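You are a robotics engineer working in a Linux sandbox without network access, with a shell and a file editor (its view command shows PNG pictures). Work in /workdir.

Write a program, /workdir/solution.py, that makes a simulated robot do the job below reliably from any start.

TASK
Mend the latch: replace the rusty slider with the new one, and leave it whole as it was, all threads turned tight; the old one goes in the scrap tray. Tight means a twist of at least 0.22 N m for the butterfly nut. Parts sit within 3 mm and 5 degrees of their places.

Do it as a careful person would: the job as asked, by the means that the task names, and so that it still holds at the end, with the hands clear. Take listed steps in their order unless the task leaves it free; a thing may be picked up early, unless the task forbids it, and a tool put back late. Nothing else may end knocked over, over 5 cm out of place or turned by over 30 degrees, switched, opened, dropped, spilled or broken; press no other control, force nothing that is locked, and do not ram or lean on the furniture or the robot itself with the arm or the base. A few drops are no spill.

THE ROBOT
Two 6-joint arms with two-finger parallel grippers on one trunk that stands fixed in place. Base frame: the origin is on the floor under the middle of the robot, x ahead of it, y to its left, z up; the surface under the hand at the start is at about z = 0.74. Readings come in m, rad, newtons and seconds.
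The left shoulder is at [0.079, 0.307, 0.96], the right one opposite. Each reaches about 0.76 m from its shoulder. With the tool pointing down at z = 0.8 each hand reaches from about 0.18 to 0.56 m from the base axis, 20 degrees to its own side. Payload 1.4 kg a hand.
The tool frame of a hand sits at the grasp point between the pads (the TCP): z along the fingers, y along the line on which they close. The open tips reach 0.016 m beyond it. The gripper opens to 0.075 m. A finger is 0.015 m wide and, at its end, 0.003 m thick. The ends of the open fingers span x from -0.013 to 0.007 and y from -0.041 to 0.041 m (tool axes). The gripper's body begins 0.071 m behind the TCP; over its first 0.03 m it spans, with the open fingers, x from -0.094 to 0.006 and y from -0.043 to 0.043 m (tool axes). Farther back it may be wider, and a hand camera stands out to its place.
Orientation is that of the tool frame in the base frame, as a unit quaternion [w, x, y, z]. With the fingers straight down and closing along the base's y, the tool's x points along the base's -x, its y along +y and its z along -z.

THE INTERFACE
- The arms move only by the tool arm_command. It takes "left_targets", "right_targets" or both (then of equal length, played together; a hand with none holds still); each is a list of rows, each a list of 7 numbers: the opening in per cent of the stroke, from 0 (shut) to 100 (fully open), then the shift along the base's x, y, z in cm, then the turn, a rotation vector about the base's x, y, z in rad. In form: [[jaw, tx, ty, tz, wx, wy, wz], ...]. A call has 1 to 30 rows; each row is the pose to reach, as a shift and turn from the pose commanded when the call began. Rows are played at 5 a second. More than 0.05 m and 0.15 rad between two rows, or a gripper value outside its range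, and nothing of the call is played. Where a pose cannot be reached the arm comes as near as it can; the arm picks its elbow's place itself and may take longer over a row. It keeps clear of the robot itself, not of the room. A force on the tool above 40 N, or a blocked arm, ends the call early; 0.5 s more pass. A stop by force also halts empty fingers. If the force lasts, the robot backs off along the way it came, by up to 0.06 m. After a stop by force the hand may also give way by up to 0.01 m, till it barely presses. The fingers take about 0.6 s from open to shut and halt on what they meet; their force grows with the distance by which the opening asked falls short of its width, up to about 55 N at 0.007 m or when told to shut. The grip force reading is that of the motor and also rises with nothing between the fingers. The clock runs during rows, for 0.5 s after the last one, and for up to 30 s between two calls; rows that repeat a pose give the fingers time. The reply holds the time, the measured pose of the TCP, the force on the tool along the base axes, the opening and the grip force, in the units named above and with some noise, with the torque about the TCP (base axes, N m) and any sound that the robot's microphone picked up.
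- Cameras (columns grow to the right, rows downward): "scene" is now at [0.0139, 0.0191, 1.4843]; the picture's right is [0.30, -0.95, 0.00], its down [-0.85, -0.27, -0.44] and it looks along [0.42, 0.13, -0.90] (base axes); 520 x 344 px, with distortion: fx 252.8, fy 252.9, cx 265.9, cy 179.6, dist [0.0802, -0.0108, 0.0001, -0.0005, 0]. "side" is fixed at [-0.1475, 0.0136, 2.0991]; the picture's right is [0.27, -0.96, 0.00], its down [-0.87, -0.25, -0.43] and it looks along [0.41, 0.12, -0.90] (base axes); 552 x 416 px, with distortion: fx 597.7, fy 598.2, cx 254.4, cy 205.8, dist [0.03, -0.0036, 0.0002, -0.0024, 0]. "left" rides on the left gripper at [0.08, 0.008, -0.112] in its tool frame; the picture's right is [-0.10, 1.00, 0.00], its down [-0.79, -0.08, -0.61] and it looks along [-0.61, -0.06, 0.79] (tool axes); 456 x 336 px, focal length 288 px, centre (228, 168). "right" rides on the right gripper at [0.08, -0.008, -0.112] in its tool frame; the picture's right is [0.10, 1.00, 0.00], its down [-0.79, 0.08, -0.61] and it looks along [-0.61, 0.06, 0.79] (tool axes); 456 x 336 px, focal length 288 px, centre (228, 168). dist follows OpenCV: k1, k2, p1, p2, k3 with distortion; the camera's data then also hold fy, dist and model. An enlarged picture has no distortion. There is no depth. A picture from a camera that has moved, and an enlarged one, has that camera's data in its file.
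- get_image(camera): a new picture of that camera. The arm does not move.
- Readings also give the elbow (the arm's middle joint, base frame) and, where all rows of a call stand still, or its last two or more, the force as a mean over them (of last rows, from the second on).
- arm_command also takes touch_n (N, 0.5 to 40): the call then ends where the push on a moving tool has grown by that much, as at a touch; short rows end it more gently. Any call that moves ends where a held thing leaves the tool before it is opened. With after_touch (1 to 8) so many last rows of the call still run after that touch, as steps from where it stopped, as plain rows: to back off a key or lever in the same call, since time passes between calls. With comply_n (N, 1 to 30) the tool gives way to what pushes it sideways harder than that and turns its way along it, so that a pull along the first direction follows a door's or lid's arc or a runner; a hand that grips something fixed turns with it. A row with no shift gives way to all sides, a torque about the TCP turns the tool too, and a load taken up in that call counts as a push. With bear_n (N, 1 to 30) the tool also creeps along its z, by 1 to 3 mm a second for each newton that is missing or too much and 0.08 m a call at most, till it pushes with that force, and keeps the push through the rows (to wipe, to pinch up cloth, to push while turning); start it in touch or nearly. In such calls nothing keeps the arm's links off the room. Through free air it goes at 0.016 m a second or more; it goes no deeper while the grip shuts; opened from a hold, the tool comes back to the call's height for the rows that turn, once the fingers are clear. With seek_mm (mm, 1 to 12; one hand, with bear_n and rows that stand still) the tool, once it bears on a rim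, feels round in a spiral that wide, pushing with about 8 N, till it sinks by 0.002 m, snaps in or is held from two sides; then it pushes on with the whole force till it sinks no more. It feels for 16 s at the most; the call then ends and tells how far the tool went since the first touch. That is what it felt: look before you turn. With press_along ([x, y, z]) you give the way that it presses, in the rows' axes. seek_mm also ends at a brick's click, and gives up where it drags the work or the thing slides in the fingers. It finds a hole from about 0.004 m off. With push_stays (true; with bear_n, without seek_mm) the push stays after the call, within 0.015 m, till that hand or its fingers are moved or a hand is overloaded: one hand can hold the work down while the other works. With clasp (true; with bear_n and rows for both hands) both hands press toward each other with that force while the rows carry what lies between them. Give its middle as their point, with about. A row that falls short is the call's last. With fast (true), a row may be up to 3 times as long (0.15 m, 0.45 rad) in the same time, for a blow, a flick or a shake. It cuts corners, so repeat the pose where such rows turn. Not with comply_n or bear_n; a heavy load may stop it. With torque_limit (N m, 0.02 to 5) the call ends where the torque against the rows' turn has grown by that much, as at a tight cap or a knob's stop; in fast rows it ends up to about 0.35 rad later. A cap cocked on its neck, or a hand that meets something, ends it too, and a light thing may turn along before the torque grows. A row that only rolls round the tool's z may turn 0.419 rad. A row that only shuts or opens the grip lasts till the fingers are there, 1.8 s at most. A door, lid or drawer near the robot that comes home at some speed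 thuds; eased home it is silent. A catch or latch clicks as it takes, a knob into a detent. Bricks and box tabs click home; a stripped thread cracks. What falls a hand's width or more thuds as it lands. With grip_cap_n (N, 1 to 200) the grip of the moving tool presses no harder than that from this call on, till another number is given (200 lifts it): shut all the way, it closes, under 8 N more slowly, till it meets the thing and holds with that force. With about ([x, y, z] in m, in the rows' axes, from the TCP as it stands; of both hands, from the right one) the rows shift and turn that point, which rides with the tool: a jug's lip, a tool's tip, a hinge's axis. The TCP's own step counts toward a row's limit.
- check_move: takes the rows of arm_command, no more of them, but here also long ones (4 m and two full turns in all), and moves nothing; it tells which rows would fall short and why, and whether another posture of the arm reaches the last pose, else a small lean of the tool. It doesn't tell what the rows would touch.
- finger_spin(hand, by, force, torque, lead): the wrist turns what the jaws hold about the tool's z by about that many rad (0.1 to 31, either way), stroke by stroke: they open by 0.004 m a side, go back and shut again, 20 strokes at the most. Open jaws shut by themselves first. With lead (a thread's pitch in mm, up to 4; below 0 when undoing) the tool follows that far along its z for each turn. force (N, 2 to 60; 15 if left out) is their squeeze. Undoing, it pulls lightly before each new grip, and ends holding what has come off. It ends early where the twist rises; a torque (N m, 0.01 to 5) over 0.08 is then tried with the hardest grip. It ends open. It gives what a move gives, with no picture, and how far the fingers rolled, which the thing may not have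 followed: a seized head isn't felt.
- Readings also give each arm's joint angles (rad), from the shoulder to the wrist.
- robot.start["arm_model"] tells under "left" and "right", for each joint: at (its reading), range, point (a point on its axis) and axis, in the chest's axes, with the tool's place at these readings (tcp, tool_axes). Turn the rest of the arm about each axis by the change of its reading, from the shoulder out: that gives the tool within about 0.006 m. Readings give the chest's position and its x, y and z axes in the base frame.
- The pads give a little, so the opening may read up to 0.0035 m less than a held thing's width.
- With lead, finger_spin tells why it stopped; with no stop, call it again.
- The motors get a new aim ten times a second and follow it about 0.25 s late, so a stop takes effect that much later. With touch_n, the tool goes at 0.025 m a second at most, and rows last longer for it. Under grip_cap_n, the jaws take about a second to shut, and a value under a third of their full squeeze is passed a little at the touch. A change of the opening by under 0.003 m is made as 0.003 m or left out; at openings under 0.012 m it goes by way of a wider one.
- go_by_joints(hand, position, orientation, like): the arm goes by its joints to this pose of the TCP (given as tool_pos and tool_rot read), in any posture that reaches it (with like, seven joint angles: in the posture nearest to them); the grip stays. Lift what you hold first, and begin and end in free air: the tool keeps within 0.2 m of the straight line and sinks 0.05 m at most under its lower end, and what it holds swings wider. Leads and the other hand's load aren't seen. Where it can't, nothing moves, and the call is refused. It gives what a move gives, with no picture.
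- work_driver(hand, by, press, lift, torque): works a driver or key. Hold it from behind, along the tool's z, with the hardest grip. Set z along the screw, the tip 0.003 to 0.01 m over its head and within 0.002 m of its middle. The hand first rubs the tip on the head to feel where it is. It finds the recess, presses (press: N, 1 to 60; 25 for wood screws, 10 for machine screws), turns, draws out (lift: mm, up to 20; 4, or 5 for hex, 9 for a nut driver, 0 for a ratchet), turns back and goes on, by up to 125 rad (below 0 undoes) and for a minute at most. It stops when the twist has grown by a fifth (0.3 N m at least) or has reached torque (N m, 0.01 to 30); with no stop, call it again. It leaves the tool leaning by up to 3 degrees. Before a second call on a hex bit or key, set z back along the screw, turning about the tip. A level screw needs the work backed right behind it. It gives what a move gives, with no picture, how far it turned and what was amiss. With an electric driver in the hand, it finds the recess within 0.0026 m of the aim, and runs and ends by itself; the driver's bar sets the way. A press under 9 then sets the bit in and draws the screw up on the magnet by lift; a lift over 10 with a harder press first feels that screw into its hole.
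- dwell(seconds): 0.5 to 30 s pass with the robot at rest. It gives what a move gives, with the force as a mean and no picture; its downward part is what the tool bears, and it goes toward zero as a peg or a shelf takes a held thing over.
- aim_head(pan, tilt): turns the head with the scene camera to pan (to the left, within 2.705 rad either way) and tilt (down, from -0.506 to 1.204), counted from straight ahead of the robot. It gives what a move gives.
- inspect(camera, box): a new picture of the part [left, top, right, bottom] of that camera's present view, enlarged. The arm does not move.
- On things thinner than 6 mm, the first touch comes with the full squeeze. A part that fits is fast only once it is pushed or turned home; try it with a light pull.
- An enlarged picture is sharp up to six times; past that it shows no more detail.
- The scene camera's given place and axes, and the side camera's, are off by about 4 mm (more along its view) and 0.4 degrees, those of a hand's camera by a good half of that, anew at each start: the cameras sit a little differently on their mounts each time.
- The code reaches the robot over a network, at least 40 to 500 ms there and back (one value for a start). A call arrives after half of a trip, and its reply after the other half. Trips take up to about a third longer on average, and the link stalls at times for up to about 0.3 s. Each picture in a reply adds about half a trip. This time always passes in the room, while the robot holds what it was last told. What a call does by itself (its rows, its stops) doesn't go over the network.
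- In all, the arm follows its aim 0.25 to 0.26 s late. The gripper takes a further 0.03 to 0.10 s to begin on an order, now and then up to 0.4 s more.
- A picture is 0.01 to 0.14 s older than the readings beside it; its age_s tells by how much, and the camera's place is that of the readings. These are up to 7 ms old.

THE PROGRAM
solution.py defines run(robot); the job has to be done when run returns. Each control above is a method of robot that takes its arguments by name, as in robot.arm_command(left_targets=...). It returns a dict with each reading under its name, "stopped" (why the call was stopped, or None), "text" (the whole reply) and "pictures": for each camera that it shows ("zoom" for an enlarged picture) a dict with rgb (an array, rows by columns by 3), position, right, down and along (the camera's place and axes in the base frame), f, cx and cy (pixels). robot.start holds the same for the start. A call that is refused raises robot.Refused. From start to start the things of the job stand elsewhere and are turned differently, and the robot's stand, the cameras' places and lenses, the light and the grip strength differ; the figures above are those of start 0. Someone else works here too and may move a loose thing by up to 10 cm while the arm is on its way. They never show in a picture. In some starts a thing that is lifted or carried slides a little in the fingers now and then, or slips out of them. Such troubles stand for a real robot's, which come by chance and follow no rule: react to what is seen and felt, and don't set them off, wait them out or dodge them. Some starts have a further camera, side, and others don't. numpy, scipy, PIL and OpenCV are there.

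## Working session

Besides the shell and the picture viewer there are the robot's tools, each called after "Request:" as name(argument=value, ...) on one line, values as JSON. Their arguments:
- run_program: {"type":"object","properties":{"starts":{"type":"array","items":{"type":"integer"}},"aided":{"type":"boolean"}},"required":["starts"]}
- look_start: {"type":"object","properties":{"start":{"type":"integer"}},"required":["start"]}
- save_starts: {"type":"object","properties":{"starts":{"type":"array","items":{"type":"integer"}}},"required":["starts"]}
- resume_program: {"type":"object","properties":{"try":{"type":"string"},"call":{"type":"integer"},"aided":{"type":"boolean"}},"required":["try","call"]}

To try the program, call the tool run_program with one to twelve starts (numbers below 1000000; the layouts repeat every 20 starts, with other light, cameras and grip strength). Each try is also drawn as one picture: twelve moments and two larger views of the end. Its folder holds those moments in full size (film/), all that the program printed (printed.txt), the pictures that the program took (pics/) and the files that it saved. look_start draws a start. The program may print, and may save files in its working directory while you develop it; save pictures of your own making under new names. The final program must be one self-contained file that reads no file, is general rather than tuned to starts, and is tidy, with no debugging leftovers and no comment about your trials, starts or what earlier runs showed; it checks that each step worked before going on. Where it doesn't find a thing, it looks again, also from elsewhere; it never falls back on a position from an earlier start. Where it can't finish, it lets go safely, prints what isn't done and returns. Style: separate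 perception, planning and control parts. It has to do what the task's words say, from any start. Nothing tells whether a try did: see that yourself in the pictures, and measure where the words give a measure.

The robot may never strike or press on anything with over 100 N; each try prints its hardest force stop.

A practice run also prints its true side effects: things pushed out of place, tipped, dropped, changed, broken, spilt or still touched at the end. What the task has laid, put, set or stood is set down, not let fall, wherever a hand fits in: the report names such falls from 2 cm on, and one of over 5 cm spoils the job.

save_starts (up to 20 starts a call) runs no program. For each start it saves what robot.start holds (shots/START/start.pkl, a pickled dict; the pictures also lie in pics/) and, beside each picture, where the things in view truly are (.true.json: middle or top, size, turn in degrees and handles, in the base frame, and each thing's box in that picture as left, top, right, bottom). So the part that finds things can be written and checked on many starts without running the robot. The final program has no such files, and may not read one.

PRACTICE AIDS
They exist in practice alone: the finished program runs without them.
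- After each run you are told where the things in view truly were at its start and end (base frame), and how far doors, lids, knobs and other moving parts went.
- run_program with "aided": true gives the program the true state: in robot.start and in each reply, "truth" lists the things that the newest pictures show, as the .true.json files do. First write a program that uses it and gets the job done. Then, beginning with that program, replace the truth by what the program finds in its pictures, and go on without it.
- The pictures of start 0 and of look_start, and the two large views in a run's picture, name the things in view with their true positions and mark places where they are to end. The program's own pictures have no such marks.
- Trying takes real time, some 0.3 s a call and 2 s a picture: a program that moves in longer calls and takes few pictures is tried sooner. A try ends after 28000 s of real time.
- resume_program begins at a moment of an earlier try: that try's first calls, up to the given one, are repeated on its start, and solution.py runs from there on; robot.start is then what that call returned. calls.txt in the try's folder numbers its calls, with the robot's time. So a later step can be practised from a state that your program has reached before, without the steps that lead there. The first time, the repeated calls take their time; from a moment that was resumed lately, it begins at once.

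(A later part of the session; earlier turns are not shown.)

```bash
cd /workdir; cat src/t_job.py src/r_arm.py
```

```text
# ======================================================================================
# Control 3: the job
# ======================================================================================

class Job:
    """With lock and pin out, a slider runs free under the cover, so the cover stays on."""

    TRIES = 6

    def __init__(self, robot):
        self.scene = Scene()
        self.lookout = Lookout(robot, self.scene)
        self.hands = {side: Hand(robot, side, self.scene) for side in ("left", "right")}
        self.planner = Planner(self.scene, {side: hand.arm.chain for side, hand in self.hands.items()})
        self.right = set()  # what has been felt or seen to be right
        self.holder_shift = np.zeros(3)  # how far the holder has been moved aside

    def open_steps(self):
        """What is still to do, in its order, as (words, method, arguments)."""
        def step(wanted, words, method, *arguments):
            return [(words, method, arguments)] if wanted else []

        def misplaced(peg):
            return carrier(peg) != "holder" and (swapping or not carrier(peg))
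        right, carrier = self.right, self.scene.carrier
        swapping = "new slider" not in right
        return (step(swapping and "room" not in right, "making room for the sliders", self.make_room)
                + step(misplaced("lock"), "standing the lock in the holder", self.put_into, "holder", "lock")
                + step(misplaced("pin"), "standing the pin in the holder", self.put_into, "holder", "pin")
                + step(carrier("rusty slider") != "tray", "scrapping the rusty slider", self.put_into, "tray", "rusty slider")
                + step(swapping, "fitting the new slider", self.fit_slider)
                + step("pin" not in right, "fitting the pin", self.fit_peg, "pin")
                + step(NUTS[0] not in right, "tightening the first nut", self.tighten, NUTS[0])
                + step(NUTS[1] not in right, "tightening the second nut", self.tighten, NUTS[1])
                + step("lock" not in right, "fitting the lock", self.fit_peg, "lock")
                + step(norm(self.holder_shift) > 32 * MM, "putting the holder back", self.restore_holder)
                + step("all" not in right, "the last look", self.check))

    def run(self):
        failures, sure = Counter(), False
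        while self.open_steps() and max(failures.values(), default=0) < self.TRIES:
            words = self.open_steps()[0][0]
            try:
                if not sure:
                    self.survey()
                words, method, arguments = self.open_steps()[0]
                method(*arguments)
                sure = True
            except Trouble as trouble:
                print(f"Trouble in {words}: {trouble}.")
                self.planner.shun_last_choice()
                failures[words] += 1
                sure = False
        if self.open_steps():
            self.give_up()
        else:
            print("The latch is mended.")

    def give_up(self):
        for action in (self.free_hands, self.empty_hands, self.free_hands) * 2:
            try:
                action()
            except Trouble as trouble:
                print(f"Trouble in letting go: {trouble}.")
        print(f"Not done: {', '.join(words for words, _, _ in self.open_steps())}.")

    def hand(self, side):
        """The hand that is to work next; the other one gets out of its way."""
        for other in self.hands.keys() - {side}:
            self.hands[other].park()
        return self.hands[side]

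    def free_hands(self):
        for hand in self.hands.values():
            if not hand.parked:
                hand.break_off()
                hand.park()

    def empty_hands(self, keep=None):
        """Put down on the table whatever else the hands hold."""
        for hand in self.hands.values():
            if hand.load not in (None, keep):
                self.move(hand.load, *self.planner.next_move(hand.load, [], hand.way))

    def survey(self):
        self.free_hands()
        missing = set(self.lookout.survey([hand.load for hand in self.hands.values()])) - set(LEAFLETS)
        self.right -= {"room"} | {part for part in ("new slider", *PEGS) if not self.scene.at_home(part)}
        if missing:
            raise Trouble(f"the {' and the '.join(sorted(missing))} cannot be found")

    def move(self, name, side, grip, spot):
        """Take a thing from where it is to a spot."""
        hand, source = self.hand(side), self.scene.carrier(name)
        self.right.discard(name)
        if not hand.load:
            hand.reach_round(name, grip)
            if name in SLIDERS and source == "plate":
                hand.shove(name, 8 * MM - SLIDE)
            hand.take(name)
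            if name == "holder":
                return hand.drag(spot)
            if name in PEGS and source:
                hand.draw_peg(source)
            elif source == "plate":
                hand.draw_slider(self.scene.pose("plate") @ SEATS[name])
            else:
                hand.rise()
        end = self.planner.poses(name, spot)[0]
        if name in PEGS and spot.carrier:
            hand.insert_peg(spot, end)
            if spot.carrier == "plate":
                hand.push_home(end)
            else:
                hand.leave(spot)
            hand.look_at_part(name)
        elif spot.carrier == "plate":
            hand.enter_slider(end)
        else:
            hand.set_down(spot, end)

    def bring(self, name, goals):
        """Take a thing to one of the goals, by way of the table where one grip does not serve."""
        self.empty_hands(keep=name)
        for _ in range(6):
            held = next((hand.way for hand in self.hands.values() if hand.load), None)
            side, grip, spot = self.planner.next_move(name, goals, held)
            self.move(name, side, grip, spot)
            if any(spot is goal for goal in goals):
                return
        raise Trouble(f"the {name} gets no nearer to its place")

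    def put_into(self, carrier, name):
        self.bring(name, self.planner.goals(name, carrier))

    def move_holder(self, goals):
        before = self.scene.pose("holder")
        self.bring("holder", goals)
        self.holder_shift += gap(before, self.scene.pose("holder"))[:3]

    def make_room(self):
        goals = self.planner.holder_goals()
        if goals:
            self.move_holder(goals)
        self.right.add("room")

    def restore_holder(self):
        self.move_holder([Spot(None, shift(*-self.holder_shift) @ self.scene.pose("holder"))])

    def work_on(self, name):
        self.empty_hands()
        side, grip = self.planner.choose_grip(name)
        return self.hand(side), grip

    def fit_slider(self):
        name = "new slider"
        if self.scene.carrier(name) != "plate":
            self.put_into("plate", name)
        hand, grip = self.work_on(name)
        hand.reach_round(name, grip)
        hand.shove(name, -2 * MM)
        hand.take(name)
        hand.seat_slider(self.scene.pose("plate") @ SEATS[name])
        self.right.add(name)

    def fit_peg(self, name):
        self.put_into("plate", name)
        self.right.add(name)

    def tighten(self, nut):
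        for _ in range(12):
            hand, grip = self.work_on(nut)
            if hand.turn_nut(nut, grip):
                return self.right.add(nut)
        raise Trouble(f"the {nut} does not get tight")

    def check(self):
        self.survey()
        if len(self.open_steps()) > 1:
            raise Trouble("a part is not in its place")
        self.right.add("all")


def run(robot):
    Job(robot).run()


# ======================================================================================
# Control 1: one arm
# ======================================================================================

class Arm:
    """Moves a hand to true poses, though its joints are soft, stick, and are read with an error."""

    STROKE = 75 * MM
    STIFFNESS = np.array([80, 80, 80, 11, 11, 10])
    FAULTS = np.r_[np.array([0.6, 0.8, 1.2, 2.5, 1.5, 1.5]) * DEG, 5 * MM, 5 * MM, 3 * MM, [0.5 * DEG] * 3]
    MOST_TRIM = np.array([6 * MM] * 3 + [1.2 * DEG] * 3)
    WIGGLES = np.array([7, 16, 19, 13, 12, 9]) * 1e-3 * np.array(list(itertools.product((1, -1), repeat=6)))[:32]

    def __init__(self, robot, side):
        self.robot, self.side = robot, side
        start = robot.start
        self.chain = Chain(start["arm_model"][side], frame(start["chest position"], start["chest axes"]))
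        self.note(start)
        self.command = self.read
        self.jaw = self.width
        self.faults = np.zeros(12)  # in units of FAULTS: what takes the hand from its reading to where it is seen
        self.trim = np.zeros(6)  # from where the unloaded hand comes to rest to its command
        self.burden = np.zeros((2, 3))  # the force with which the hand bears a load, and its point in the hand's frame
        self.sounds = ""  # all that was heard since this was last emptied

    def note(self, reply):
        def value(name):
            return np.array(reply[f"{self.side}_{name}"], float)
        turn = Rotation.from_quat(np.roll(value("tool_rot"), -1)).as_matrix()
        self.read = pose(value("tool_pos"), turn) @ TOOL_TO_HAND
        self.width, self.force, self.torque = float(value("width")), value("ft_force"), value("ft_torque")

    def fault_effects(self, read):
        """How errors of the six joints, and of the scene as a whole, shift and turn the hand."""
        return np.c_[self.chain.jacobian(read), np.eye(6)] * self.FAULTS

    @property
    def pose(self):
        """Where the hand truly is, as far as is known."""
        return nudged(self.read, self.fault_effects(self.read) @ self.faults)

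    def correct(self, true_pose):
        for _ in range(2):
            self.faults = self.faults + np.linalg.pinv(self.fault_effects(self.read)) @ gap(self.pose, true_pose)

    def give(self, T, force, point):
        """How far beyond pose T the hand has to aim to push with a force at a point of its frame."""
        jacobian = self.chain.jacobian(T)
        return jacobian @ (jacobian.T @ np.r_[force, np.cross(T[:3, :3] @ point, force)] / self.STIFFNESS)

    def command_for(self, target):
        """The command under which the hand, with its burden, rests at a true pose."""
        aim = target
        for _ in range(3):
            aim = nudged(target, -self.fault_effects(aim) @ self.faults)
        return nudged(aim, self.trim + self.give(aim, *self.burden))

    def play(self, commands):
        for last in range(len(commands), 0, -25)[::-1]:
            rows, chunk = [], commands[max(0, last - 25):last]
            for command in chunk:
                step = gap(self.command @ inv(TOOL_TO_HAND), command @ inv(TOOL_TO_HAND))
                rows.append(np.r_[np.clip(100 * self.jaw / self.STROKE, 0, 100), 100 * step[:3], step[3:]].tolist())
            try:
                reply = self.robot.arm_command(**{f"{self.side}_targets": rows})
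            except self.robot.Refused as refusal:
                raise Trouble(f"a move of the {self.side} arm was refused: {refusal}") from refusal
            self.note(reply)
            self.command = chunk[-1]
            self.sounds += "".join(line for line in reply["text"].splitlines() if line.startswith("heard"))
            if reply["stopped"] or "out of reach" in reply["text"]:
                self.command = self.read
                raise Trouble(f"the {self.side} arm stopped: {reply['stopped'] or 'out of reach'}")

    def move(self, target, pace=20 * MM):
        """A plain move; it ends some millimetres off."""
        self.follow([(target, False)], pace)

    def follow(self, legs, pace):
        commands = [self.command]
        for target, swing in legs:
            commands += self.chain.between(commands[-1], self.command_for(target), pace, swing)
            commands += commands[-1:]
        self.play(commands[1:])

    def glide(self, *targets, pace=3 * MM):
        """An exact move: a wiggle, which leaves the finger ends nearly still, frees the joints from their friction."""
        commands = [self.command]
        for target in targets:
            commands += self.chain.between(commands[-1], self.command_for(target), pace)
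        wiggles = self.WIGGLES @ self.chain.jacobian(commands[-1]).T
        wiggle = wiggles[np.linalg.norm(wiggles[:, :3], axis=1).argmin()]
        wiggle = wiggle * min(1, 0.027 / norm(wiggle[3:]))
        fading = [*2.7 * 0.86 ** np.arange(15), 0]
        sizes = [1.8] * len(commands[1:]) + fading
        commands = commands[1:] + commands[-1:] * len(fading)
        self.play([nudged(command, wiggle * size * (-1) ** i) for i, (command, size) in enumerate(zip(commands, sizes))])

    def settle(self, target, within, pace=3 * MM):
        """Bring the hand, in free air, to a target, and learn the trim on the way."""
        for _ in range(3):
            self.glide(target, pace=pace)
            miss = gap(self.pose, target)
            size = norm(miss[:3] * (1, 1, 0.4))
            self.trim = np.clip(self.trim + miss * (0.7 if size > 2.5 * MM else 0.35), -self.MOST_TRIM, self.MOST_TRIM)
            if size < within:
                return
        if size > 4 * MM:
            self.trim = np.zeros(6)
            raise Trouble(f"something is in the {self.side} hand's way")

    def set_jaw(self, width):
        self.jaw = width
        self.play([self.command] * 3)
```

```bash
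cd /workdir; cat src/e_scene.py
```

```text
# ======================================================================================
# Perception 3: where the things are
# ======================================================================================

class Scene:
    """The things that are not in a hand: each lies free, or sits in a carrier and moves with it."""

    def __init__(self):
        self.places = {name: ("plate", seat) for name, seat in SEATS.items() if name != "new slider"}
        self.put("robot", shift(z=TABLE))
        self.last = {}  # the last known pose of each thing that was taken away or lost
        self.ground = None  # a mask of the chart: where the table is clear of unknown things

    def put(self, name, T, carrier=None):
        self.places[name] = (carrier, T)

    def take(self, name):
        if self.knows(name):
            self.last[name] = self.pose(name)
        self.places.pop(name, None)

    def carrier(self, name):
        return self.places.get(name, (None,))[0]

    def root(self, name):
        return self.carrier(name) or name

    def knows(self, name):
        return self.root(name) in self.places

    def pose(self, name):
        carrier, T = self.places[name]
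        return self.pose(carrier) @ T if carrier else T

    def group(self, name):
        """A thing and all that sits in it, as (shape, pose in that thing's frame)."""
        return [(SHAPES[name], np.eye(4))] + [(SHAPES[part], T) for part, (carrier, T) in self.places.items()
                                              if carrier == name]

    def others(self, *names):
        """All but the named things and what sits in them, as (shape, pose)."""
        return [(SHAPES[name], self.pose(name)) for name in self.places
                if self.knows(name) and name not in names and self.root(name) not in names]

    def astray(self, name):
        """Whether a part neither sits in a carrier nor is a slider flat on the table."""
        T = self.pose(name)
        return not self.carrier(name) and (name in PEGS or abs(T[2, 3] - TABLE) + tilt_of(T) > 1e-4)

    def at_home(self, name):
        return self.carrier(name) == "plate" and norm(gap(self.places[name][1], SEATS[name])[:3]) < 2.5 * MM

    def seats(self, name):
        """The (carrier, place) pairs at which a part may sit, the expected one first."""
        seats = [self.places[name]] if self.carrier(name) else []
        if name in PEGS:
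            seats += [(carrier, places[name] @ shift(z=z)) for z in (0, 12 * MM) for carrier, places in (("plate", SEATS), ("holder", HOLES))]
        elif name in self.last and self.knows("plate"):
            x = (inv(self.pose("plate") @ SEATS[name]) @ self.last[name])[0, 3]
            seats.append(("plate", SEATS[name] @ shift(np.clip(x, 10 * MM - SLIDE, 0))))
        return [(carrier, place) for carrier, place in seats if self.knows(carrier)]

    def measure(self, name, carrier, place, view, eye, covers=()):
        """The fit, in a carrier's frame, of a part near a place in it."""
        back = inv(self.pose(carrier))
        covers = [(shape, back @ T) for shape, T in [*covers, *self.others(name)]]
        return Fit(view, back @ eye, self.group(name), place, PLAY["hole" if name in PEGS else carrier], covers=covers)


class Search:
    """Finds a part that has slipped, and may stand, lean or lie on anything."""

    def __init__(self, scene, name):
        self.scene, self.name, self.shape = scene, name, SHAPES[name]
        self.space = Space(scene.others(name))

    def attitudes(self, near):
        if self.name in SLIDERS:
            turns = np.array(list(itertools.product(range(-24, 25, 3), (-13, 0, 13), (-18, 0, 18)))) * DEG
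            return [spin(yaw_of(near) + yaw) @ pitch(nod) @ roll(heel) for yaw, nod, heel in turns]
        return [spin(2 * np.pi * k / count) @ pitch(tilt * DEG)
                for tilt, count in ((0, 1), (20, 8), (40, 14), (60, 20), (80, 24), (95, 24)) for k in range(count)]

    def landed(self, T, eye):
        """The pose T, moved along the line of sight to where the part first rests on something."""
        ray, points = unit(apply(T, self.shape.middle) - eye[:3, 3]), apply(T, np.vstack([self.shape.points, np.zeros(3)]))
        to_table = (TABLE - points[:, 2].min()) / ray[2]
        way = to_table + 60 * MM / ray[2]
        while way < to_table:
            room = self.space.clearance(points + way * ray + UP * MM) + 1 * MM
            if room < 0.2 * MM:
                return shift(*(way + 1.8 * MM / ray[2]) * ray) @ T
            way += room
        return shift(*to_table * ray) @ T

    def guesses(self, view, eye, near, reach):
        """Poses within reach of another one, the likeliest first."""
        middle, found = apply(near, self.shape.middle), []
        scale = apply(inv(eye), middle)[2] / view.f
        reach = int(reach / scale)
        for turn in self.attitudes(near):
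            T = shift(*middle) @ turn @ shift(*-self.shape.middle)
            _, pixels, normals = outline_in(view, inv(eye) @ T, *visible_edges(view, [(self.shape, np.eye(4))], inv(eye) @ T, spacing=4.0))
            scores = edge_scores(view, pixels, normals, reach) * np.minimum(1, 1.5 * colour_scores(view, self.name, inv(eye) @ T, reach))
            for v, u in np.argwhere((scores >= cv2.dilate(scores, np.ones((21, 21)))) & (scores > max(0.3, 0.8 * scores.max()))):
                found.append((scores[v, u], shift(*eye[:3, :2] @ (u - reach, v - reach) * scale) @ T))
        return [T for _, T in sorted(found, key=lambda item: -item[0])]

    def fit(self, view, eye, guesses, spread, covers=()):
        """The best of the fits from several guesses."""
        return max((Fit(view, eye, [(self.shape, np.eye(4))], T, spread, apply(T, self.shape.middle), covers) for T in guesses),
                   key=lambda fit: fit.quality)


class Chart(View):
    """Views from one point, merged into one that looks straight down: rows run along x, columns along y."""

    GRAIN = 2 * MM
    XS, YS = np.arange(0.10, 1.20, GRAIN), np.arange(-0.60, 1.10, GRAIN)

    def __init__(self, views):
        ground = np.stack(np.meshgrid(self.XS, self.YS, TABLE, indexing="ij"), -1)[:, :, 0]
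        rgb, seen = np.zeros(ground.shape, np.uint8), np.zeros(ground.shape[:2], bool)
        for view in views:
            pixels = view.pixels(apply(inv(view.eye), ground)).astype(np.float32)
            inside = view.shows(pixels.reshape(-1, 2)).reshape(seen.shape)
            rgb[inside] = cv2.remap(view.rgb, pixels, None, cv2.INTER_LINEAR)[inside]
            seen |= inside
        x, y, z = views[0].eye[:3, 3]
        super().__init__({"rgb": rgb, "f": (z - TABLE) / self.GRAIN, "position": (x, y, z),
                          "cx": (y - self.YS[0]) / self.GRAIN + 0.5, "cy": (x - self.XS[0]) / self.GRAIN + 0.5,
                          "right": (0, 1, 0), "down": (1, 0, 0), "along": (0, 0, -1)})
        self.blind = ~seen | self.covered_by([(SHAPES["robot"], shift(z=TABLE))])
        self.bare = self._bare_table()
        self.table = cv2.fillConvexPoly(np.zeros_like(self.bare), cv2.convexHull(cv2.findNonZero(self.bare)), 1)

    def _bare_table(self):
        """The large patches that have the commonest hue of the space before the robot."""
        before = np.outer(np.abs(self.XS - 0.43) < 0.13, np.abs(self.YS - 0.2) < 0.5) & ~self.blind
        samples = self.hue[before][::41]
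        common = samples[(np.linalg.norm(samples[:, None] - samples, axis=2) < 0.05).sum(1).argmax()]
        self.hue = self.hue - common
        alike = (np.linalg.norm(self.hue, axis=2) < 0.11).astype(np.uint8)
        _, labels, stats, _ = cv2.connectedComponentsWithStats(cv2.medianBlur(alike, 5))
        patches = [k for k in np.unique(labels[before]) if k and stats[k, cv2.CC_STAT_AREA] > 2000]
        if not patches:
            raise Trouble("the table is not to be seen")
        return np.isin(labels, patches).astype(np.uint8)

    @classmethod
    def depths(cls, mask):
        """How far each pixel lies inside a mask."""
        return cv2.distanceTransform(np.pad(mask, 1), cv2.DIST_L2, 5)[1:-1, 1:-1] * cls.GRAIN

    @classmethod
    def at(cls, image, x, y):
        rows, columns = np.rint((x - cls.XS[0]) / cls.GRAIN), np.rint((y - cls.YS[0]) / cls.GRAIN)
        return image[rows.astype(int).clip(0, len(cls.XS) - 1), columns.astype(int).clip(0, len(cls.YS) - 1)]

    def covered_by(self, things, margin=3):
        return self.silhouette([(shape, inv(self.eye) @ T) for shape, T in things], margin) & ~self.blind

    def ground(self, known):
        """The part of the table that is bare but for the known things."""
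        return self.table & (self.bare | self.covered_by(known, 5))

    def redness(self, T):
        """How much redder than the table a slider at this pose is."""
        x, y, _ = apply(T, np.outer(np.linspace(-30, 90, 25), (MM, 0, 0))).T
        return np.median(self.at(self.hue, x, y)[:, 0])

    def _scores(self, maps, parts, xs, ys, yaw):
        """How well both the lengthwise and the crosswise edges of a group are met, at each place."""
        points, tangents = visible_edges(self, parts, inv(self.eye) @ shift(xs.mean(), ys.mean(), TABLE) @ spin(yaw))
        met = ([], [])
        for i in np.linspace(0, len(points) - 1, 80).astype(int):
            x, y, z = apply(spin(yaw), points[i]) + UP * TABLE - self.eye[:3, 3]
            down, right = (xs[:, None] + x) / -z, (ys + y) / -z
            dx, dy, dz = apply(spin(yaw), tangents[i])
            if abs(dz) > 0.1:
                dx, dy = np.float32(dx + down * dz), np.float32(dy + right * dz)
            rows = np.rint(down * self.f + self.cy).astype(int).clip(0, self.height - 1)
            columns = np.rint(right * self.f + self.cx).astype(int).clip(0, self.width - 1)
            met[int(abs(tangents[i, 1]) < 0.7)].append(maps.take((self.bins(-dx, dy) * self.height + rows) * self.width + columns))
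        return np.sqrt(np.mean(met[0], axis=0) * np.mean(met[1], axis=0))

    def candidates(self, parts, known, count):
        """The poses on the table, beside the known things, at which a group's outline best meets the edges."""
        shape = parts[0][0]
        step = max(4 * MM, shape.radius / 30)
        xs, ys = np.arange(0.16, 0.86, step), np.arange(-0.46, 0.82, step)
        unknown = ~self.covered_by(known)
        maps = self.closeness(0.45 * step / self.GRAIN) * unknown
        possible = self.at(self.depths(self.table & unknown), xs[:, None], ys) > 0.5 * shape.points[:, :2].max(0).min()
        found = []
        for yaw in np.linspace(-np.pi, np.pi, 4 * int(0.57 * shape.radius / step + 4), endpoint=False):
            score = self._scores(maps, parts, xs, ys, yaw) * possible
            peaks = np.argwhere((score >= cv2.dilate(score, np.ones((9, 9)))) & (score > 0.7 * score.max()))
            found += [(score[i, j], xs[i], ys[j], yaw) for i, j in peaks]
        kept = []
        for _, x, y, yaw in sorted(found, reverse=True)[:60 * count]:
            if all(np.hypot(x - a, y - b) > 20 * MM or abs(wrap(yaw - c, np.pi)) > 15 * DEG for a, b, c in kept):
                kept.append((x, y, yaw))
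        return [shift(x, y, TABLE) @ spin(yaw) for x, y, yaw in kept[:count]]


class Lookout:
    """Finds and measures things with a camera that overlooks the table."""

    POSTS = (("scene", 0.35, 1.05), ("side", None, None), ("scene", -0.05, 1.2), ("scene", 0.7, 0.9))
    LIKELY, SURE = 0.42, 0.53  # qualities of a fit
    SPREAD = [6 * MM, 6 * MM, 6 * MM, 0.5 * DEG, 0.5 * DEG, 2 * DEG]

    def __init__(self, robot, scene):
        self.robot, self.scene = robot, scene
        self.posts = [post for post in self.POSTS if post[0] in robot.start["pictures"]]
        self.post = self.wide = self.chart = None

    def go_to(self, post):
        camera, pan, tilt = post
        if post != self.post and pan is not None:
            self.robot.aim_head(pan=pan, tilt=tilt)
        self.post, self.wide = post, View(self.robot.get_image(camera=camera)["pictures"][camera])

    def zoom(self, point, radius):
        wide, seen = self.wide, apply(inv(self.wide.eye), point)
        middle = cv2.projectPoints(seen[None], np.zeros(3), np.zeros(3), wide.lens, wide.dist)[0].ravel()
        box = wide.box(middle, radius * wide.f / seen[2])
        return View(self.robot.inspect(camera=self.post[0], box=box)["pictures"]["zoom"])

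    def close_up(self, name, T):
        return self.zoom(apply(T, SHAPES[name].middle), SHAPES[name].radius + 10 * MM)

    def examine(self, name, guess):
        """Look closely for a thing near a guessed pose on the table, either way round: the fit's quality, and the pose."""
        if name in SLIDERS and (self.chart.redness(guess) > 0) != (name == "rusty slider"):
            return 0.0, guess
        view = self.close_up(name, guess)
        fit = max((Fit(view, view.eye, self.scene.group(name), guess @ spin(turn), self.SPREAD, covers=self.scene.others(name))
                   for turn in (0, np.pi)), key=lambda f: f.quality)
        eye, ray = view.eye[:3, 3], fit.pose[:3, 3] - view.eye[:3, 3]
        return fit.quality, shift(*(eye + ray * (TABLE - eye[2]) / ray[2])) @ spin(yaw_of(fit.pose))

    def find_on_table(self, name, least):
        scene, found = self.scene, None
        for guess in self.chart.candidates(scene.group(name), scene.others(name), 4):
            quality, T = self.examine(name, guess)
            if quality > least and (name not in SLIDERS or Space(scene.others(name)).around_thing(name, shift(z=3 * MM) @ T) > -2 * MM):
                least, found = quality, T
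                if quality > self.SURE:
                    break
        if found is not None:
            scene.put(name, found)
        return found is not None

    def find_seated(self, name, carrier, place):
        scene, T = self.scene, self.scene.pose(carrier)
        view = self.close_up(name, T @ place)
        eye = T @ inv(Fit(view, view.eye, scene.group(carrier), T, self.SPREAD, covers=scene.others(carrier)).pose) @ view.eye
        fit = scene.measure(name, carrier, place, view, eye)
        seen = fit.quality * min(1, 2.5 * colour_scores(view, name, inv(eye) @ T @ fit.pose).item()) > self.LIKELY
        if seen:
            scene.put(name, place if norm(fit.step[:3]) < 2.5 * MM else fit.pose, carrier)
        return seen

    def find_fallen(self, name, near, least):
        """Look for a part in any attitude around a pose."""
        scene, search, middle = self.scene, Search(self.scene, name), SHAPES[name].middle
        near = shift(z=TABLE + 30 * MM - apply(near, middle)[2]) @ near
        view, tried, found = self.zoom(apply(near, middle), 0.17), [], None
        spread = [2 * MM] * 3 + [7 * DEG, 7 * DEG, 7 * DEG if name in PEGS else 1 * DEG]
        for guess in search.guesses(view, view.eye, near, 0.25 if name in PEGS else 0.09):
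            if len(tried) < 4 and all(norm(apply(guess, middle) - place) > 25 * MM for place in tried):
                tried.append(apply(guess, middle))
                guess = search.landed(guess, view.eye)
                close = self.close_up(name, guess)
                guesses = [search.landed(T, close.eye) for T in search.guesses(close, close.eye, guess, 12 * MM)[:6]]
                fit = search.fit(close, close.eye, guesses, spread) if guesses else None
                if fit and fit.quality > least:
                    least, found = fit.quality, search.landed(fit.pose, close.eye)
                    if least > self.SURE:
                        break
        if found is not None:
            scene.put(name, found)
            if name == "rusty slider" and scene.knows("tray"):
                place = inv(scene.pose("tray")) @ found
                if (np.abs(apply(place, SHAPES[name].points)[:, :2]) < SHAPES["tray"].points[:, :2].max(0)).all():
                    scene.put(name, place, "tray")
        return found is not None

    def find(self, name):
        """Look for a thing where it is likeliest first. To overrule a part's known seat takes a sure sight."""
        scene = self.scene
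        if name not in SLIDERS + PEGS:
            return self.find_on_table(name, self.LIKELY)
        if any(self.find_seated(name, *seat) for seat in scene.seats(name)):
            return True
        least, nears = self.SURE if scene.carrier(name) else self.LIKELY, []
        if scene.knows(name):
            nears = [scene.pose(name)]
        elif name in scene.last:
            last = scene.last[name]
            nears = ([last @ spin(turn * DEG) for turn in (0, 45, -45)] if name in SLIDERS else
                     [last] + [shift(x, y) for x in (0.33, 0.58) for y in (0.55, 0.15, -0.2)])
        return (name in SLIDERS and self.find_on_table(name, least)) or any(self.find_fallen(name, near, least) for near in nears)

    def survey(self, held):
        """Find all but the held things anew, from one post after another; returns those whose place is not known."""
        scene = self.scene
        names = [name for name in ("plate", "tray", *LEAFLETS, "holder", *SLIDERS, *PEGS) if name not in held]
        for name in names:
            if not scene.carrier(name):
                scene.take(name)
        for post in self.posts:
            self.go_to(post)
            self.chart = Chart([self.wide] + [self.zoom((x, y, TABLE), 0.2) for x in (0.58, 0.32) for y in (-0.18, 0.58, 0.2)])
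            names = [name for name in names if not self.find(name)]
            if post == self.posts[0]:
                scene.ground = self.chart.ground(scene.others())
            if not names:
                break
        return [name for name in names if not scene.knows(name)]
```

```bash
cd /workdir; cat src/m_chain.py src/n_space.py src/o_plan.py
```

```text
# ======================================================================================
# Planning 1: the reach of an arm
# ======================================================================================

# The hand's frame lies between the finger ends: z up the fingers, y along their closing line.
TOOL_TO_HAND = pose((0, 0, 16 * MM), np.diag([-1.0, 1.0, -1.0]))


class Chain:
    """An arm: a swivel, three hinges in one upright plane, and a wrist that rolls and twists.

    Points in that plane are complex numbers: outward + 1j * height."""

    JOINTS = [0, 1, 3, 4, 5, 6]

    def __init__(self, model, chest):
        points = apply(chest, np.array(model["point"])[self.JOINTS])
        axes = unit(np.array(model["axis"])[self.JOINTS] @ chest[:3, :3].T)
        hand = chest @ frame(model["tcp"], model["tool_axes"]) @ TOOL_TO_HAND
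        wrist = points[5] + axes[5] * (axes[5] @ (points[4] - points[5]))
        self.base = points[0] * (1, 1, 0)
        self.wrist = apply(inv(hand), wrist)
        out = unit((wrist - self.base) * (1, 1, 0))
        self.shoulder, elbow, knuckle, wrist = (np.array([*points[1:4], wrist]) - self.base) @ (out + 1j * UP)
        self.upper, self.fore = abs(elbow - self.shoulder), abs(knuckle - elbow)
        self.knuckle = (knuckle - wrist) * np.exp(1j * np.arctan2(out @ hand[:3, 2], hand[2, 2]))
        angles, _, own_axes = self.posture(hand)
        travel = (np.array(model["range"]) - np.array(model["at"])[:, None])[self.JOINTS]
        self.limits = angles[:, None] + np.sort(travel * np.sign((axes * own_axes).sum(1))[:, None])

    def posture(self, T):
        """The six joints' angles, places and axes for one hand pose or an array of them."""
        x, y, z, at = np.moveaxis(T[..., :3, :], -1, 0)
        wrist = T[..., :3, :3] @ self.wrist + at
        out = unit((wrist - self.base) * (1, 1, 0))
        side, plane = np.cross(UP, out), out + 1j * UP
        nod = np.arctan2((out * z).sum(-1), z[..., 2])
        knuckle = ((wrist - self.base) * plane).sum(-1) + self.knuckle * np.exp(-1j * nod)
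        span = knuckle - self.shoulder
        bend = np.arccos(np.clip((abs(span) ** 2 - self.upper ** 2 - self.fore ** 2) / (2 * self.upper * self.fore), -1, 1))
        lift = np.angle(span) + np.angle(self.upper + self.fore * np.exp(1j * bend))
        angles = [np.arctan2(out[..., 1], out[..., 0]), -lift, bend, nod + lift - bend,
                  -np.arcsin((side * z).sum(-1).clip(-1, 1)), np.arctan2((side * x).sum(-1), (side * y).sum(-1))]

        def spatial(flat):
            return (np.conj(flat)[..., None] * plane).real
        hinges = [self.base + spatial(p) for p in
                  (0j, self.shoulder, self.shoulder + self.upper * np.exp(1j * lift), knuckle)]
        axes = [spatial(1j), side, side, side, spatial(np.exp(-1j * nod)), z]
        return np.stack(angles, -1), np.stack([*hinges, wrist, wrist], -2), np.stack(axes, -2)

    def jacobian(self, T):
        _, places, axes = self.posture(T)
        return np.c_[np.cross(axes, T[:3, 3] - places), axes].T

    def room(self, T):
        """How far (rad) the joints stay from their ends and from a straight elbow; below 0: out of reach."""
        angles = self.posture(T)[0]
        to_ends = np.minimum(angles - self.limits[:, 0], self.limits[:, 1] - angles).min(-1)
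        return np.minimum(to_ends, (angles[..., 2] - 0.25) / 2)

    def bearing(self, T):
        return np.arctan2(T[1, 3] - self.base[1], T[0, 3] - self.base[0])

    def between(self, A, B, pace, swing=False):
        """Hand poses from A to B, straight or swinging round the swivel; the wrist never passes its ends."""
        def numbers(T):
            bearing, heading = self.bearing(T), yaw_of(T)
            place = (bearing, norm((T[:3, 3] - self.base)[:2]), T[2, 3]) if swing else T[:3, 3]
            return np.r_[place, bearing + wrap(heading - bearing), rotvec(spin(-heading) @ T)]

        def hand(n):
            place = self.base + (n[1] * np.cos(n[0]), n[1] * np.sin(n[0]), n[2]) if swing else n[:3]
            return shift(*place) @ spin(n[3]) @ pose(turn=n[4:])
        a, b = numbers(A), numbers(B)
        length = norm((b - a)[:3] * (max(a[1], b[1]) if swing else 1, 1, 1))
        count = int(max(length / pace, norm((b - a)[3:]) / min(0.12, 5 * pace))) + 1
        return [hand(n) for n in np.linspace(a, b, count + 1)[1:]]

    @property
    def parked(self):
        """A hand pose beside the robot, out of the other arm's way and of the head's sight."""
        return shift(*self.base) @ spin(np.sign(self.base[1]) * 80 * DEG) @ shift(0.22, 0, TABLE + 0.25)


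# ======================================================================================
# Planning 2: keeping clear of things
# ======================================================================================

def lattice(*levels):
    """Points that fill a stack of rectangles (z, x0, x1, y0, y1 in mm), the closer the lower they lie."""
    levels, points = np.array(levels, float), []
    z = levels[0, 0]
    while z < levels[-1, 0]:
        spacing = 3 + 0.18 * z
        _, x0, x1, y0, y1 = (np.interp(z, levels[:, 0], column) for column in levels.T)
        points += itertools.product(*(np.linspace(a, b, int((b - a) / spacing) + 2) for a, b in ((x0, x1), (y0, y1))), [z])
        z += spacing
    return np.array(points) * MM


class Space:
    """The room that is left between some things, given as (shape, pose)."""

    FINGER = lattice((0, -6.5, 6.5, 0, 3), (26, -7, 29, 0, 8), (51, -7, 50, 0, 19), (68, -7, 64, 0, 22))
    BODY = np.vstack([lattice((68, -7, 94, -48, 48), (100, -7, 94, -62, 62), (130, 9, 79, -35, 35), (160, 9, 79, -35, 35)),
                      lattice((100, -105, -55, -32, 32), (165, -105, -30, -32, 32))])

    def __init__(self, things):
        self.solids = [planes @ inv(T) for shape, T in things for planes in shape.solids]
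        corners = [apply(T, c) for shape, T in things for c in shape.corners]
        self.bounds = np.array([(c.min(0) - 40 * MM, c.max(0) + 40 * MM) for c in corners])

    def clearance(self, points, margins=0.0):
        """The least distance from any point to any thing, less that point's margin; 30 mm at the most."""
        near = ((points > self.bounds[:, :1]) & (points < self.bounds[:, 1:])).all(2)
        margins = np.broadcast_to(margins, len(points))
        return min([30 * MM] + [((planes[:, :3] @ points[some].T + planes[:, 3:]).max(0) - margins[some]).min()
                                for planes, some in zip(self.solids, near) if some.any()])

    def around_hand(self, chain, T, opening):
        """The clearance of fingers, gripper, camera and wrist."""
        finger = self.FINGER + (0, opening / 2, 0)
        points = np.vstack([finger, finger * (1, -1, 1), self.BODY])
        _, places, axes = chain.posture(T)
        wrist = places[4] + np.outer(np.linspace(-56, 72, 5) * MM, axes[4])
        return min(self.clearance(apply(T, points), 0.06 * points[:, 2]), self.clearance(wrist, 46 * MM),
                   apply(T, self.BODY)[:, 2].min() - TABLE - 6 * MM)

    def around_thing(self, name, T):
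        points = SHAPES[name].points
        return self.clearance(apply(T, points[::len(points) // 120 + 1]))

    def route(self, chain, start, end, opening, load=None, hold=None):
        """The clearest way for a hand, as (pose, whether to swing there): up and in, across, and out and down."""
        def clearance(T):
            return min(self.around_hand(chain, T, opening), self.around_thing(load, T @ hold) if load else 1)

        def corner(T, level, radius):
            out = (T[:3, 3] - chain.base) * (1, 1, 0)
            return shift(*(out * min(0, radius / norm(out) - 1) + UP * max(0, TABLE + level - T[2, 3]))) @ T
        ends = [(T[:3, 3], clearance(T) - 1 * MM) for T in (start, end)]
        least_room = min(0.06, chain.room(start), chain.room(end)) - 0.01
        best, best_legs = -16 * MM, None
        for level, radius, swing in sorted(itertools.product((0, 0.1, 0.125, 0.16, 0.21), (0.6, 0.44, 0.38, 0.32, 0.26), (False, True)),
                                           key=lambda way: way[0] - way[1]):
            legs = [(corner(start, level, radius), False), (corner(end, level, radius), swing), (end, False)]
            path = [start]
            for T, swung in legs:
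                path += chain.between(path[-1], T, 20 * MM, swung)
            worst = 0 if chain.room(np.array(path)).min() > least_room else best
            for T in path[::2] + path[1::2]:
                if worst <= best:
                    break
                worst = min(worst, clearance(T) - min(18 * MM, *(gap_there + 0.3 * norm(T[:3, 3] - at) for at, gap_there in ends)))
            if worst > best:
                best, best_legs = worst, legs
            if best >= 0:
                break
        if best_legs is None:
            raise Trouble("there is no clear way for the hand")
        return best_legs


# ======================================================================================
# Planning 3: which hand takes a thing how, and where it is put down on the way
# ======================================================================================

Grip = namedtuple("Grip", "pose width opening cost")  # the hand's pose in the thing's frame
Spot = namedtuple("Spot", "carrier place cost", defaults=[0.0])  # a pose in a carrier, or (None) on the table
HOVER = 48 * MM  # a hand comes and goes this far above its grip


def grips_for(name, lying=False):
    """A peg that is not upright is taken with such a lean that the hand can turn it upright."""
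    def family(middle, depth, turns, width, opening, leans=(0, -10, 10, -20, 20, -30, 30, -40), cost=0.0):
        return [Grip(shift(*(middle + UP * min(abs(lean), 40) / 12) * MM) @ spin(turn * DEG) @ pitch(lean * DEG) @ shift(z=-depth * MM),
                     width * MM, opening * MM, cost + (lean / 35) ** 2) for turn in turns for lean in leans]
    if name in SLIDERS:
        return family((-102, 0, 23), 10, (90, -90), 6, 26) + family((-7, 0, 7), 6.2, (0, 180), 30, 48, (0, -15, 15, -30), 2.0)
    if name in NUTS:
        return family((0, 0, 17), 7, (90, -90), 38, 55, (0, -10, 10, -20, 20))
    if name == "holder":
        return family((0, 0, 30), 10, (0, 180), 60, 75)
    if not lying:
        height, width, opening = (46, 24, 40) if name == "lock" else (31, 15, 32)
        return family((0, 0, height), 7.5, range(0, 360, 15), width, opening)
    return [grip for height, width in ([(43.5, 24), (21, 16)] if name == "lock" else [(28.5, 15)])
            for turn, sign, cost in ((0, -1, 0.0), (180, 1, 3.0))
            for grip in family((0, 0, height), width / 5, [turn], width, width + 10, sign * np.arange(-20, 101, 5), cost)]


def opening_at(spot, grip):
    return grip.width + 10 * MM if spot.carrier == "tray" else grip.opening


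def passage(name, spot):
    """The poses, in the spot's carrier, through which a thing is taken from a spot into free air."""
    poses = [spot.place]
    if name in NUTS:
        return [spot.place @ spin(-angle) for angle in (0, 0.4, 0.8)] + [shift(z=HOVER) @ spot.place @ spin(-0.6)]
    if name in SLIDERS and spot.carrier == "plate":
        poses = [SEATS[name] @ shift(-part * SLIDE) for part in (0, 0.3, 0.6, 0.8, 1)]
    return poses + [shift(z=height) @ poses[-1] for height in (HOVER / 2, HOVER)]


class Planner:
    """Chooses hands, grips and resting places."""

    CHANGE = 3.0  # the cost of putting a thing down and taking it anew
    SPARE = 6 * MM  # how far from its resting place a thing may come to lie

    def __init__(self, scene, chains):
        self.scene, self.chains = scene, chains
        self.chosen, self.shunned = [], []  # the last choice, and those that led to trouble, as (thing, side, grip's pose)

    def shun_last_choice(self):
        self.chosen, self.shunned = [], self.shunned + self.chosen

    def ways(self, name, lying=False):
        """The (side, grip) pairs for a thing; those that are like a shunned one cost more."""
        def cost(side, grip):
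            return grip.cost + sum(max(0, 1 - norm(gap(grip.pose, T)[3:]) / 0.5) for *whose, T in self.shunned if whose == [name, side])
        return [(side, grip._replace(cost=cost(side, grip))) for side in self.chains for grip in grips_for(name, lying)]

    def poses(self, name, spot):
        return (self.scene.pose(spot.carrier) if spot.carrier else np.eye(4)) @ np.array(passage(name, spot))

    def free_spots(self, name, xs, ys, yaws, lie=np.eye(4)):
        """Those of a grid of poses at which a thing, lying in some way, finds room on the table."""
        free = self.scene.ground.copy()
        for shape, T in self.scene.others(name, "robot"):
            corners = (apply(T, np.vstack(shape.corners))[:, 1::-1] - (Chart.YS[0], Chart.XS[0])) / Chart.GRAIN
            cv2.fillConvexPoly(free, cv2.convexHull(np.rint(corners).astype(np.int32)), 0)
        x, y, yaw = (a.reshape(-1, 1) for a in np.meshgrid(xs, ys, yaws))
        half_length, half_width = apply(lie, SHAPES[name].points)[:, :2].max(0)
        along = np.linspace(-1, 1, 9) * (half_length - 0.6 * half_width)
        margin = Chart.at(Chart.depths(free), x + along * np.cos(yaw), y + along * np.sin(yaw)).min(1) - half_width
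        return [Spot(None, pose((x[i, 0], y[i, 0], TABLE), (0, 0, yaw[i, 0])) @ lie, max(0, 1.6 - margin[i] / (20 * MM)))
                for i in np.flatnonzero(margin > 11 * MM)]

    def rests(self, name, lying=False):
        """The spots at which a part can be put down on the table."""
        lie = pitch(LYING_TILTS[name] if lying else 0) @ shift(*-SHAPES[name].middle * UP)
        lie = shift(z=-apply(lie, np.vstack([SHAPES[name].points, np.zeros(3)]))[:, 2].min()) @ lie
        step = 1 if name in SLIDERS else 2
        return self.free_spots(name, np.arange(0.2, 0.62, 0.02 * step), np.arange(-0.36, 0.76, 0.015 * step), np.arange(0, 360, 10 * step) * DEG, lie)

    def reach_costs(self, poses, ways, spare=0.0):
        """For things' passages (n, m, 4, 4) and each (side, grip): how hard the arm has to stretch."""
        room = np.array([self.chains[side].room(poses @ grip.pose).min(1) for side, grip in ways]).T
        return np.where(room > 0.09 + 6 * spare, (np.maximum(0.32 - room, 0) / 0.14) ** 2, np.inf)

    def clutter_cost(self, name, spot, side, grip, space, spare=0.0, lies_there=False):
        """How narrowly hand and thing pass the other things at a spot. Round a fallen part the fingers may brush them."""
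        poses, chain, opening = self.poses(name, spot), self.chains[side], opening_at(spot, grip)
        least = min(space.around_hand(chain, T @ grip.pose, opening) for T in [*poses, shift(z=HOVER) @ poses[0]])
        if lies_there and not spot.carrier:
            return np.inf if least < -2 * MM else (max(0, 15 * MM - least) / (8 * MM)) ** 2 + (max(0, 4 * MM - least) / MM) ** 2
        if least < 0.5 * MM:
            return np.inf
        space = Space(self.scene.others(name, spot.carrier)) if spot.carrier else space
        least = min(min(space.around_hand(chain, T @ grip.pose, opening), space.around_thing(name, T)) for T in poses)
        return np.inf if least < 3 * MM + spare else (max(0, 15 * MM - least) / (8 * MM)) ** 2

    def choose_grip(self, name):
        """The best (side, grip) for working on a thing where it is."""
        spot, space, ways = Spot(*self.scene.places[name]), Space(self.scene.others(name)), self.ways(name)
        costs = self.reach_costs(self.poses(name, spot)[None], ways)[0] + [grip.cost for _, grip in ways]
        for k in np.flatnonzero(costs < np.inf):
            costs[k] += self.clutter_cost(name, spot, *ways[k], space)
        if costs.min() == np.inf:
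            raise Trouble(f"no hand gets at the {name}")
        return self._choose(name, *ways[costs.argmin()])

    def _choose(self, name, side, grip):
        self.chosen = [(name, side, grip.pose)]
        return side, grip

    def next_move(self, name, goals, held=None):
        """The first (side, grip, spot) of the cheapest chain of moves that takes a thing to one of the goals.

        held is the (side, grip) of a thing that is in a hand already; with no goals, that is just put down."""
        lying = name in PEGS and (tilt_of(held[1].pose) > 45 * DEG if held else tilt_of(self.scene.pose(name)) > 12 * DEG)
        ways, space = self.ways(name, lying) + [held] * bool(held), Space(self.scene.others(name))
        goals = goals or self.rests(name, lying)
        groups = [goals[:1] if held else [Spot(*self.scene.places[name])], goals, self.rests(name, lying) if lying or name in SLIDERS else []]
        if not goals:
            raise Trouble(f"there is no room for the {name}")
        spots = [spot for group in groups for spot in group]
        costs = np.vstack([self.reach_costs(np.array([self.poses(name, spot) for spot in group]), ways, spare)
                           for group, spare in zip(groups, (0, 0, self.SPARE)) if group])
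        costs += np.add.outer([spot.cost for spot in spots], [grip.cost for _, grip in ways]) / 2
        checked = set()
        if held:
            costs[0, :-1], costs[0, -1], checked = np.inf, 0, {(0, len(ways) - 1)}
        while True:
            chain = self._cheapest(costs, len(goals))
            if not chain:
                raise Trouble(f"no hand can take the {name} where it has to go")
            unchecked = [pair for pair in chain if pair not in checked]
            if not unchecked:
                return (*self._choose(name, *ways[chain[1][1]]), spots[chain[1][0]])
            for i, k in unchecked:
                costs[i, k] += self.clutter_cost(name, spots[i], *ways[k], space, self.SPARE * (i > len(goals)), i == 0)
            checked.update(unchecked)

    def _cheapest(self, costs, goals):
        """The (spot, way) pairs, taking and putting in turn, from spot 0 to one of the next few spots."""
        to_go = np.full(len(costs), np.inf)
        to_go[1:1 + goals] = 0
        stages = []
        for _ in range(4):
            putting = costs + to_go[:, None]
            taking = costs + putting.min(0)
            stages.append((taking, putting))
            to_go = np.minimum(to_go, taking.min(1) + self.CHANGE)
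        chain, at = [], 0
        while to_go[0] < np.inf and not 1 <= at <= goals:
            taking, putting = stages.pop()
            way = taking[at].argmin()
            chain += [(at, way), (putting[:, way].argmin(), way)]
            at = chain[-1][0]
        return chain

    def goals(self, name, carrier):
        """The spots that a thing may end at in a carrier."""
        if carrier == "tray":
            return [Spot(carrier, shift(0, y * MM, 4 * MM) @ spin((way + turn) * DEG) @ shift(5 * MM), abs(y) / 20 + abs(turn) / 10)
                    for way in (0, 180) for y, turn in ((0, 0), (-14, 0), (14, 0), (0, -8), (0, 8))]
        if name in SLIDERS:
            return [Spot(carrier, SEATS[name])]
        place = HOLES[name] if carrier == "holder" else SEATS[name]
        return [Spot(carrier, place @ spin(turn * DEG), 20.0 * (carrier == "plate" and turn > 0)) for turn in range(0, 360, 15)]

    def holder_goals(self):
        """If the holder, with the pegs in it, would be in the way of the sliders: spots near by where it is not."""
        name, here = "rusty slider", self.scene.pose("holder")
        finger = Space.FINGER + (0, grips_for(name)[0].opening / 2, 0)
        fingers = apply(grips_for(name)[0].pose, np.vstack([finger * (x, y, 1) for x in (-1, 1) for y in (-1, 1)]))
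        swept = np.vstack([apply(T, np.vstack([fingers, SHAPES[name].points])) for T in self.poses(name, Spot("plate", SEATS[name]))])

        def clearance(T):
            return Space([(SHAPES["holder"], T)] + [(SHAPES[peg], T @ HOLES[peg]) for peg in PEGS]).clearance(swept)
        if clearance(here) > 8 * MM:
            return []
        steps = np.arange(-100, 101, 5) * MM
        spots = [spot._replace(cost=spot.cost + norm(gap(here, spot.place)[:3]) / (3 * MM))
                 for spot in self.free_spots("holder", here[0, 3] + steps, here[1, 3] + steps, [yaw_of(here)])]
        clear = (spot for spot in sorted(spots, key=lambda spot: spot.cost) if clearance(spot.place) > 12 * MM)
        return list(itertools.islice(clear, 20))
```

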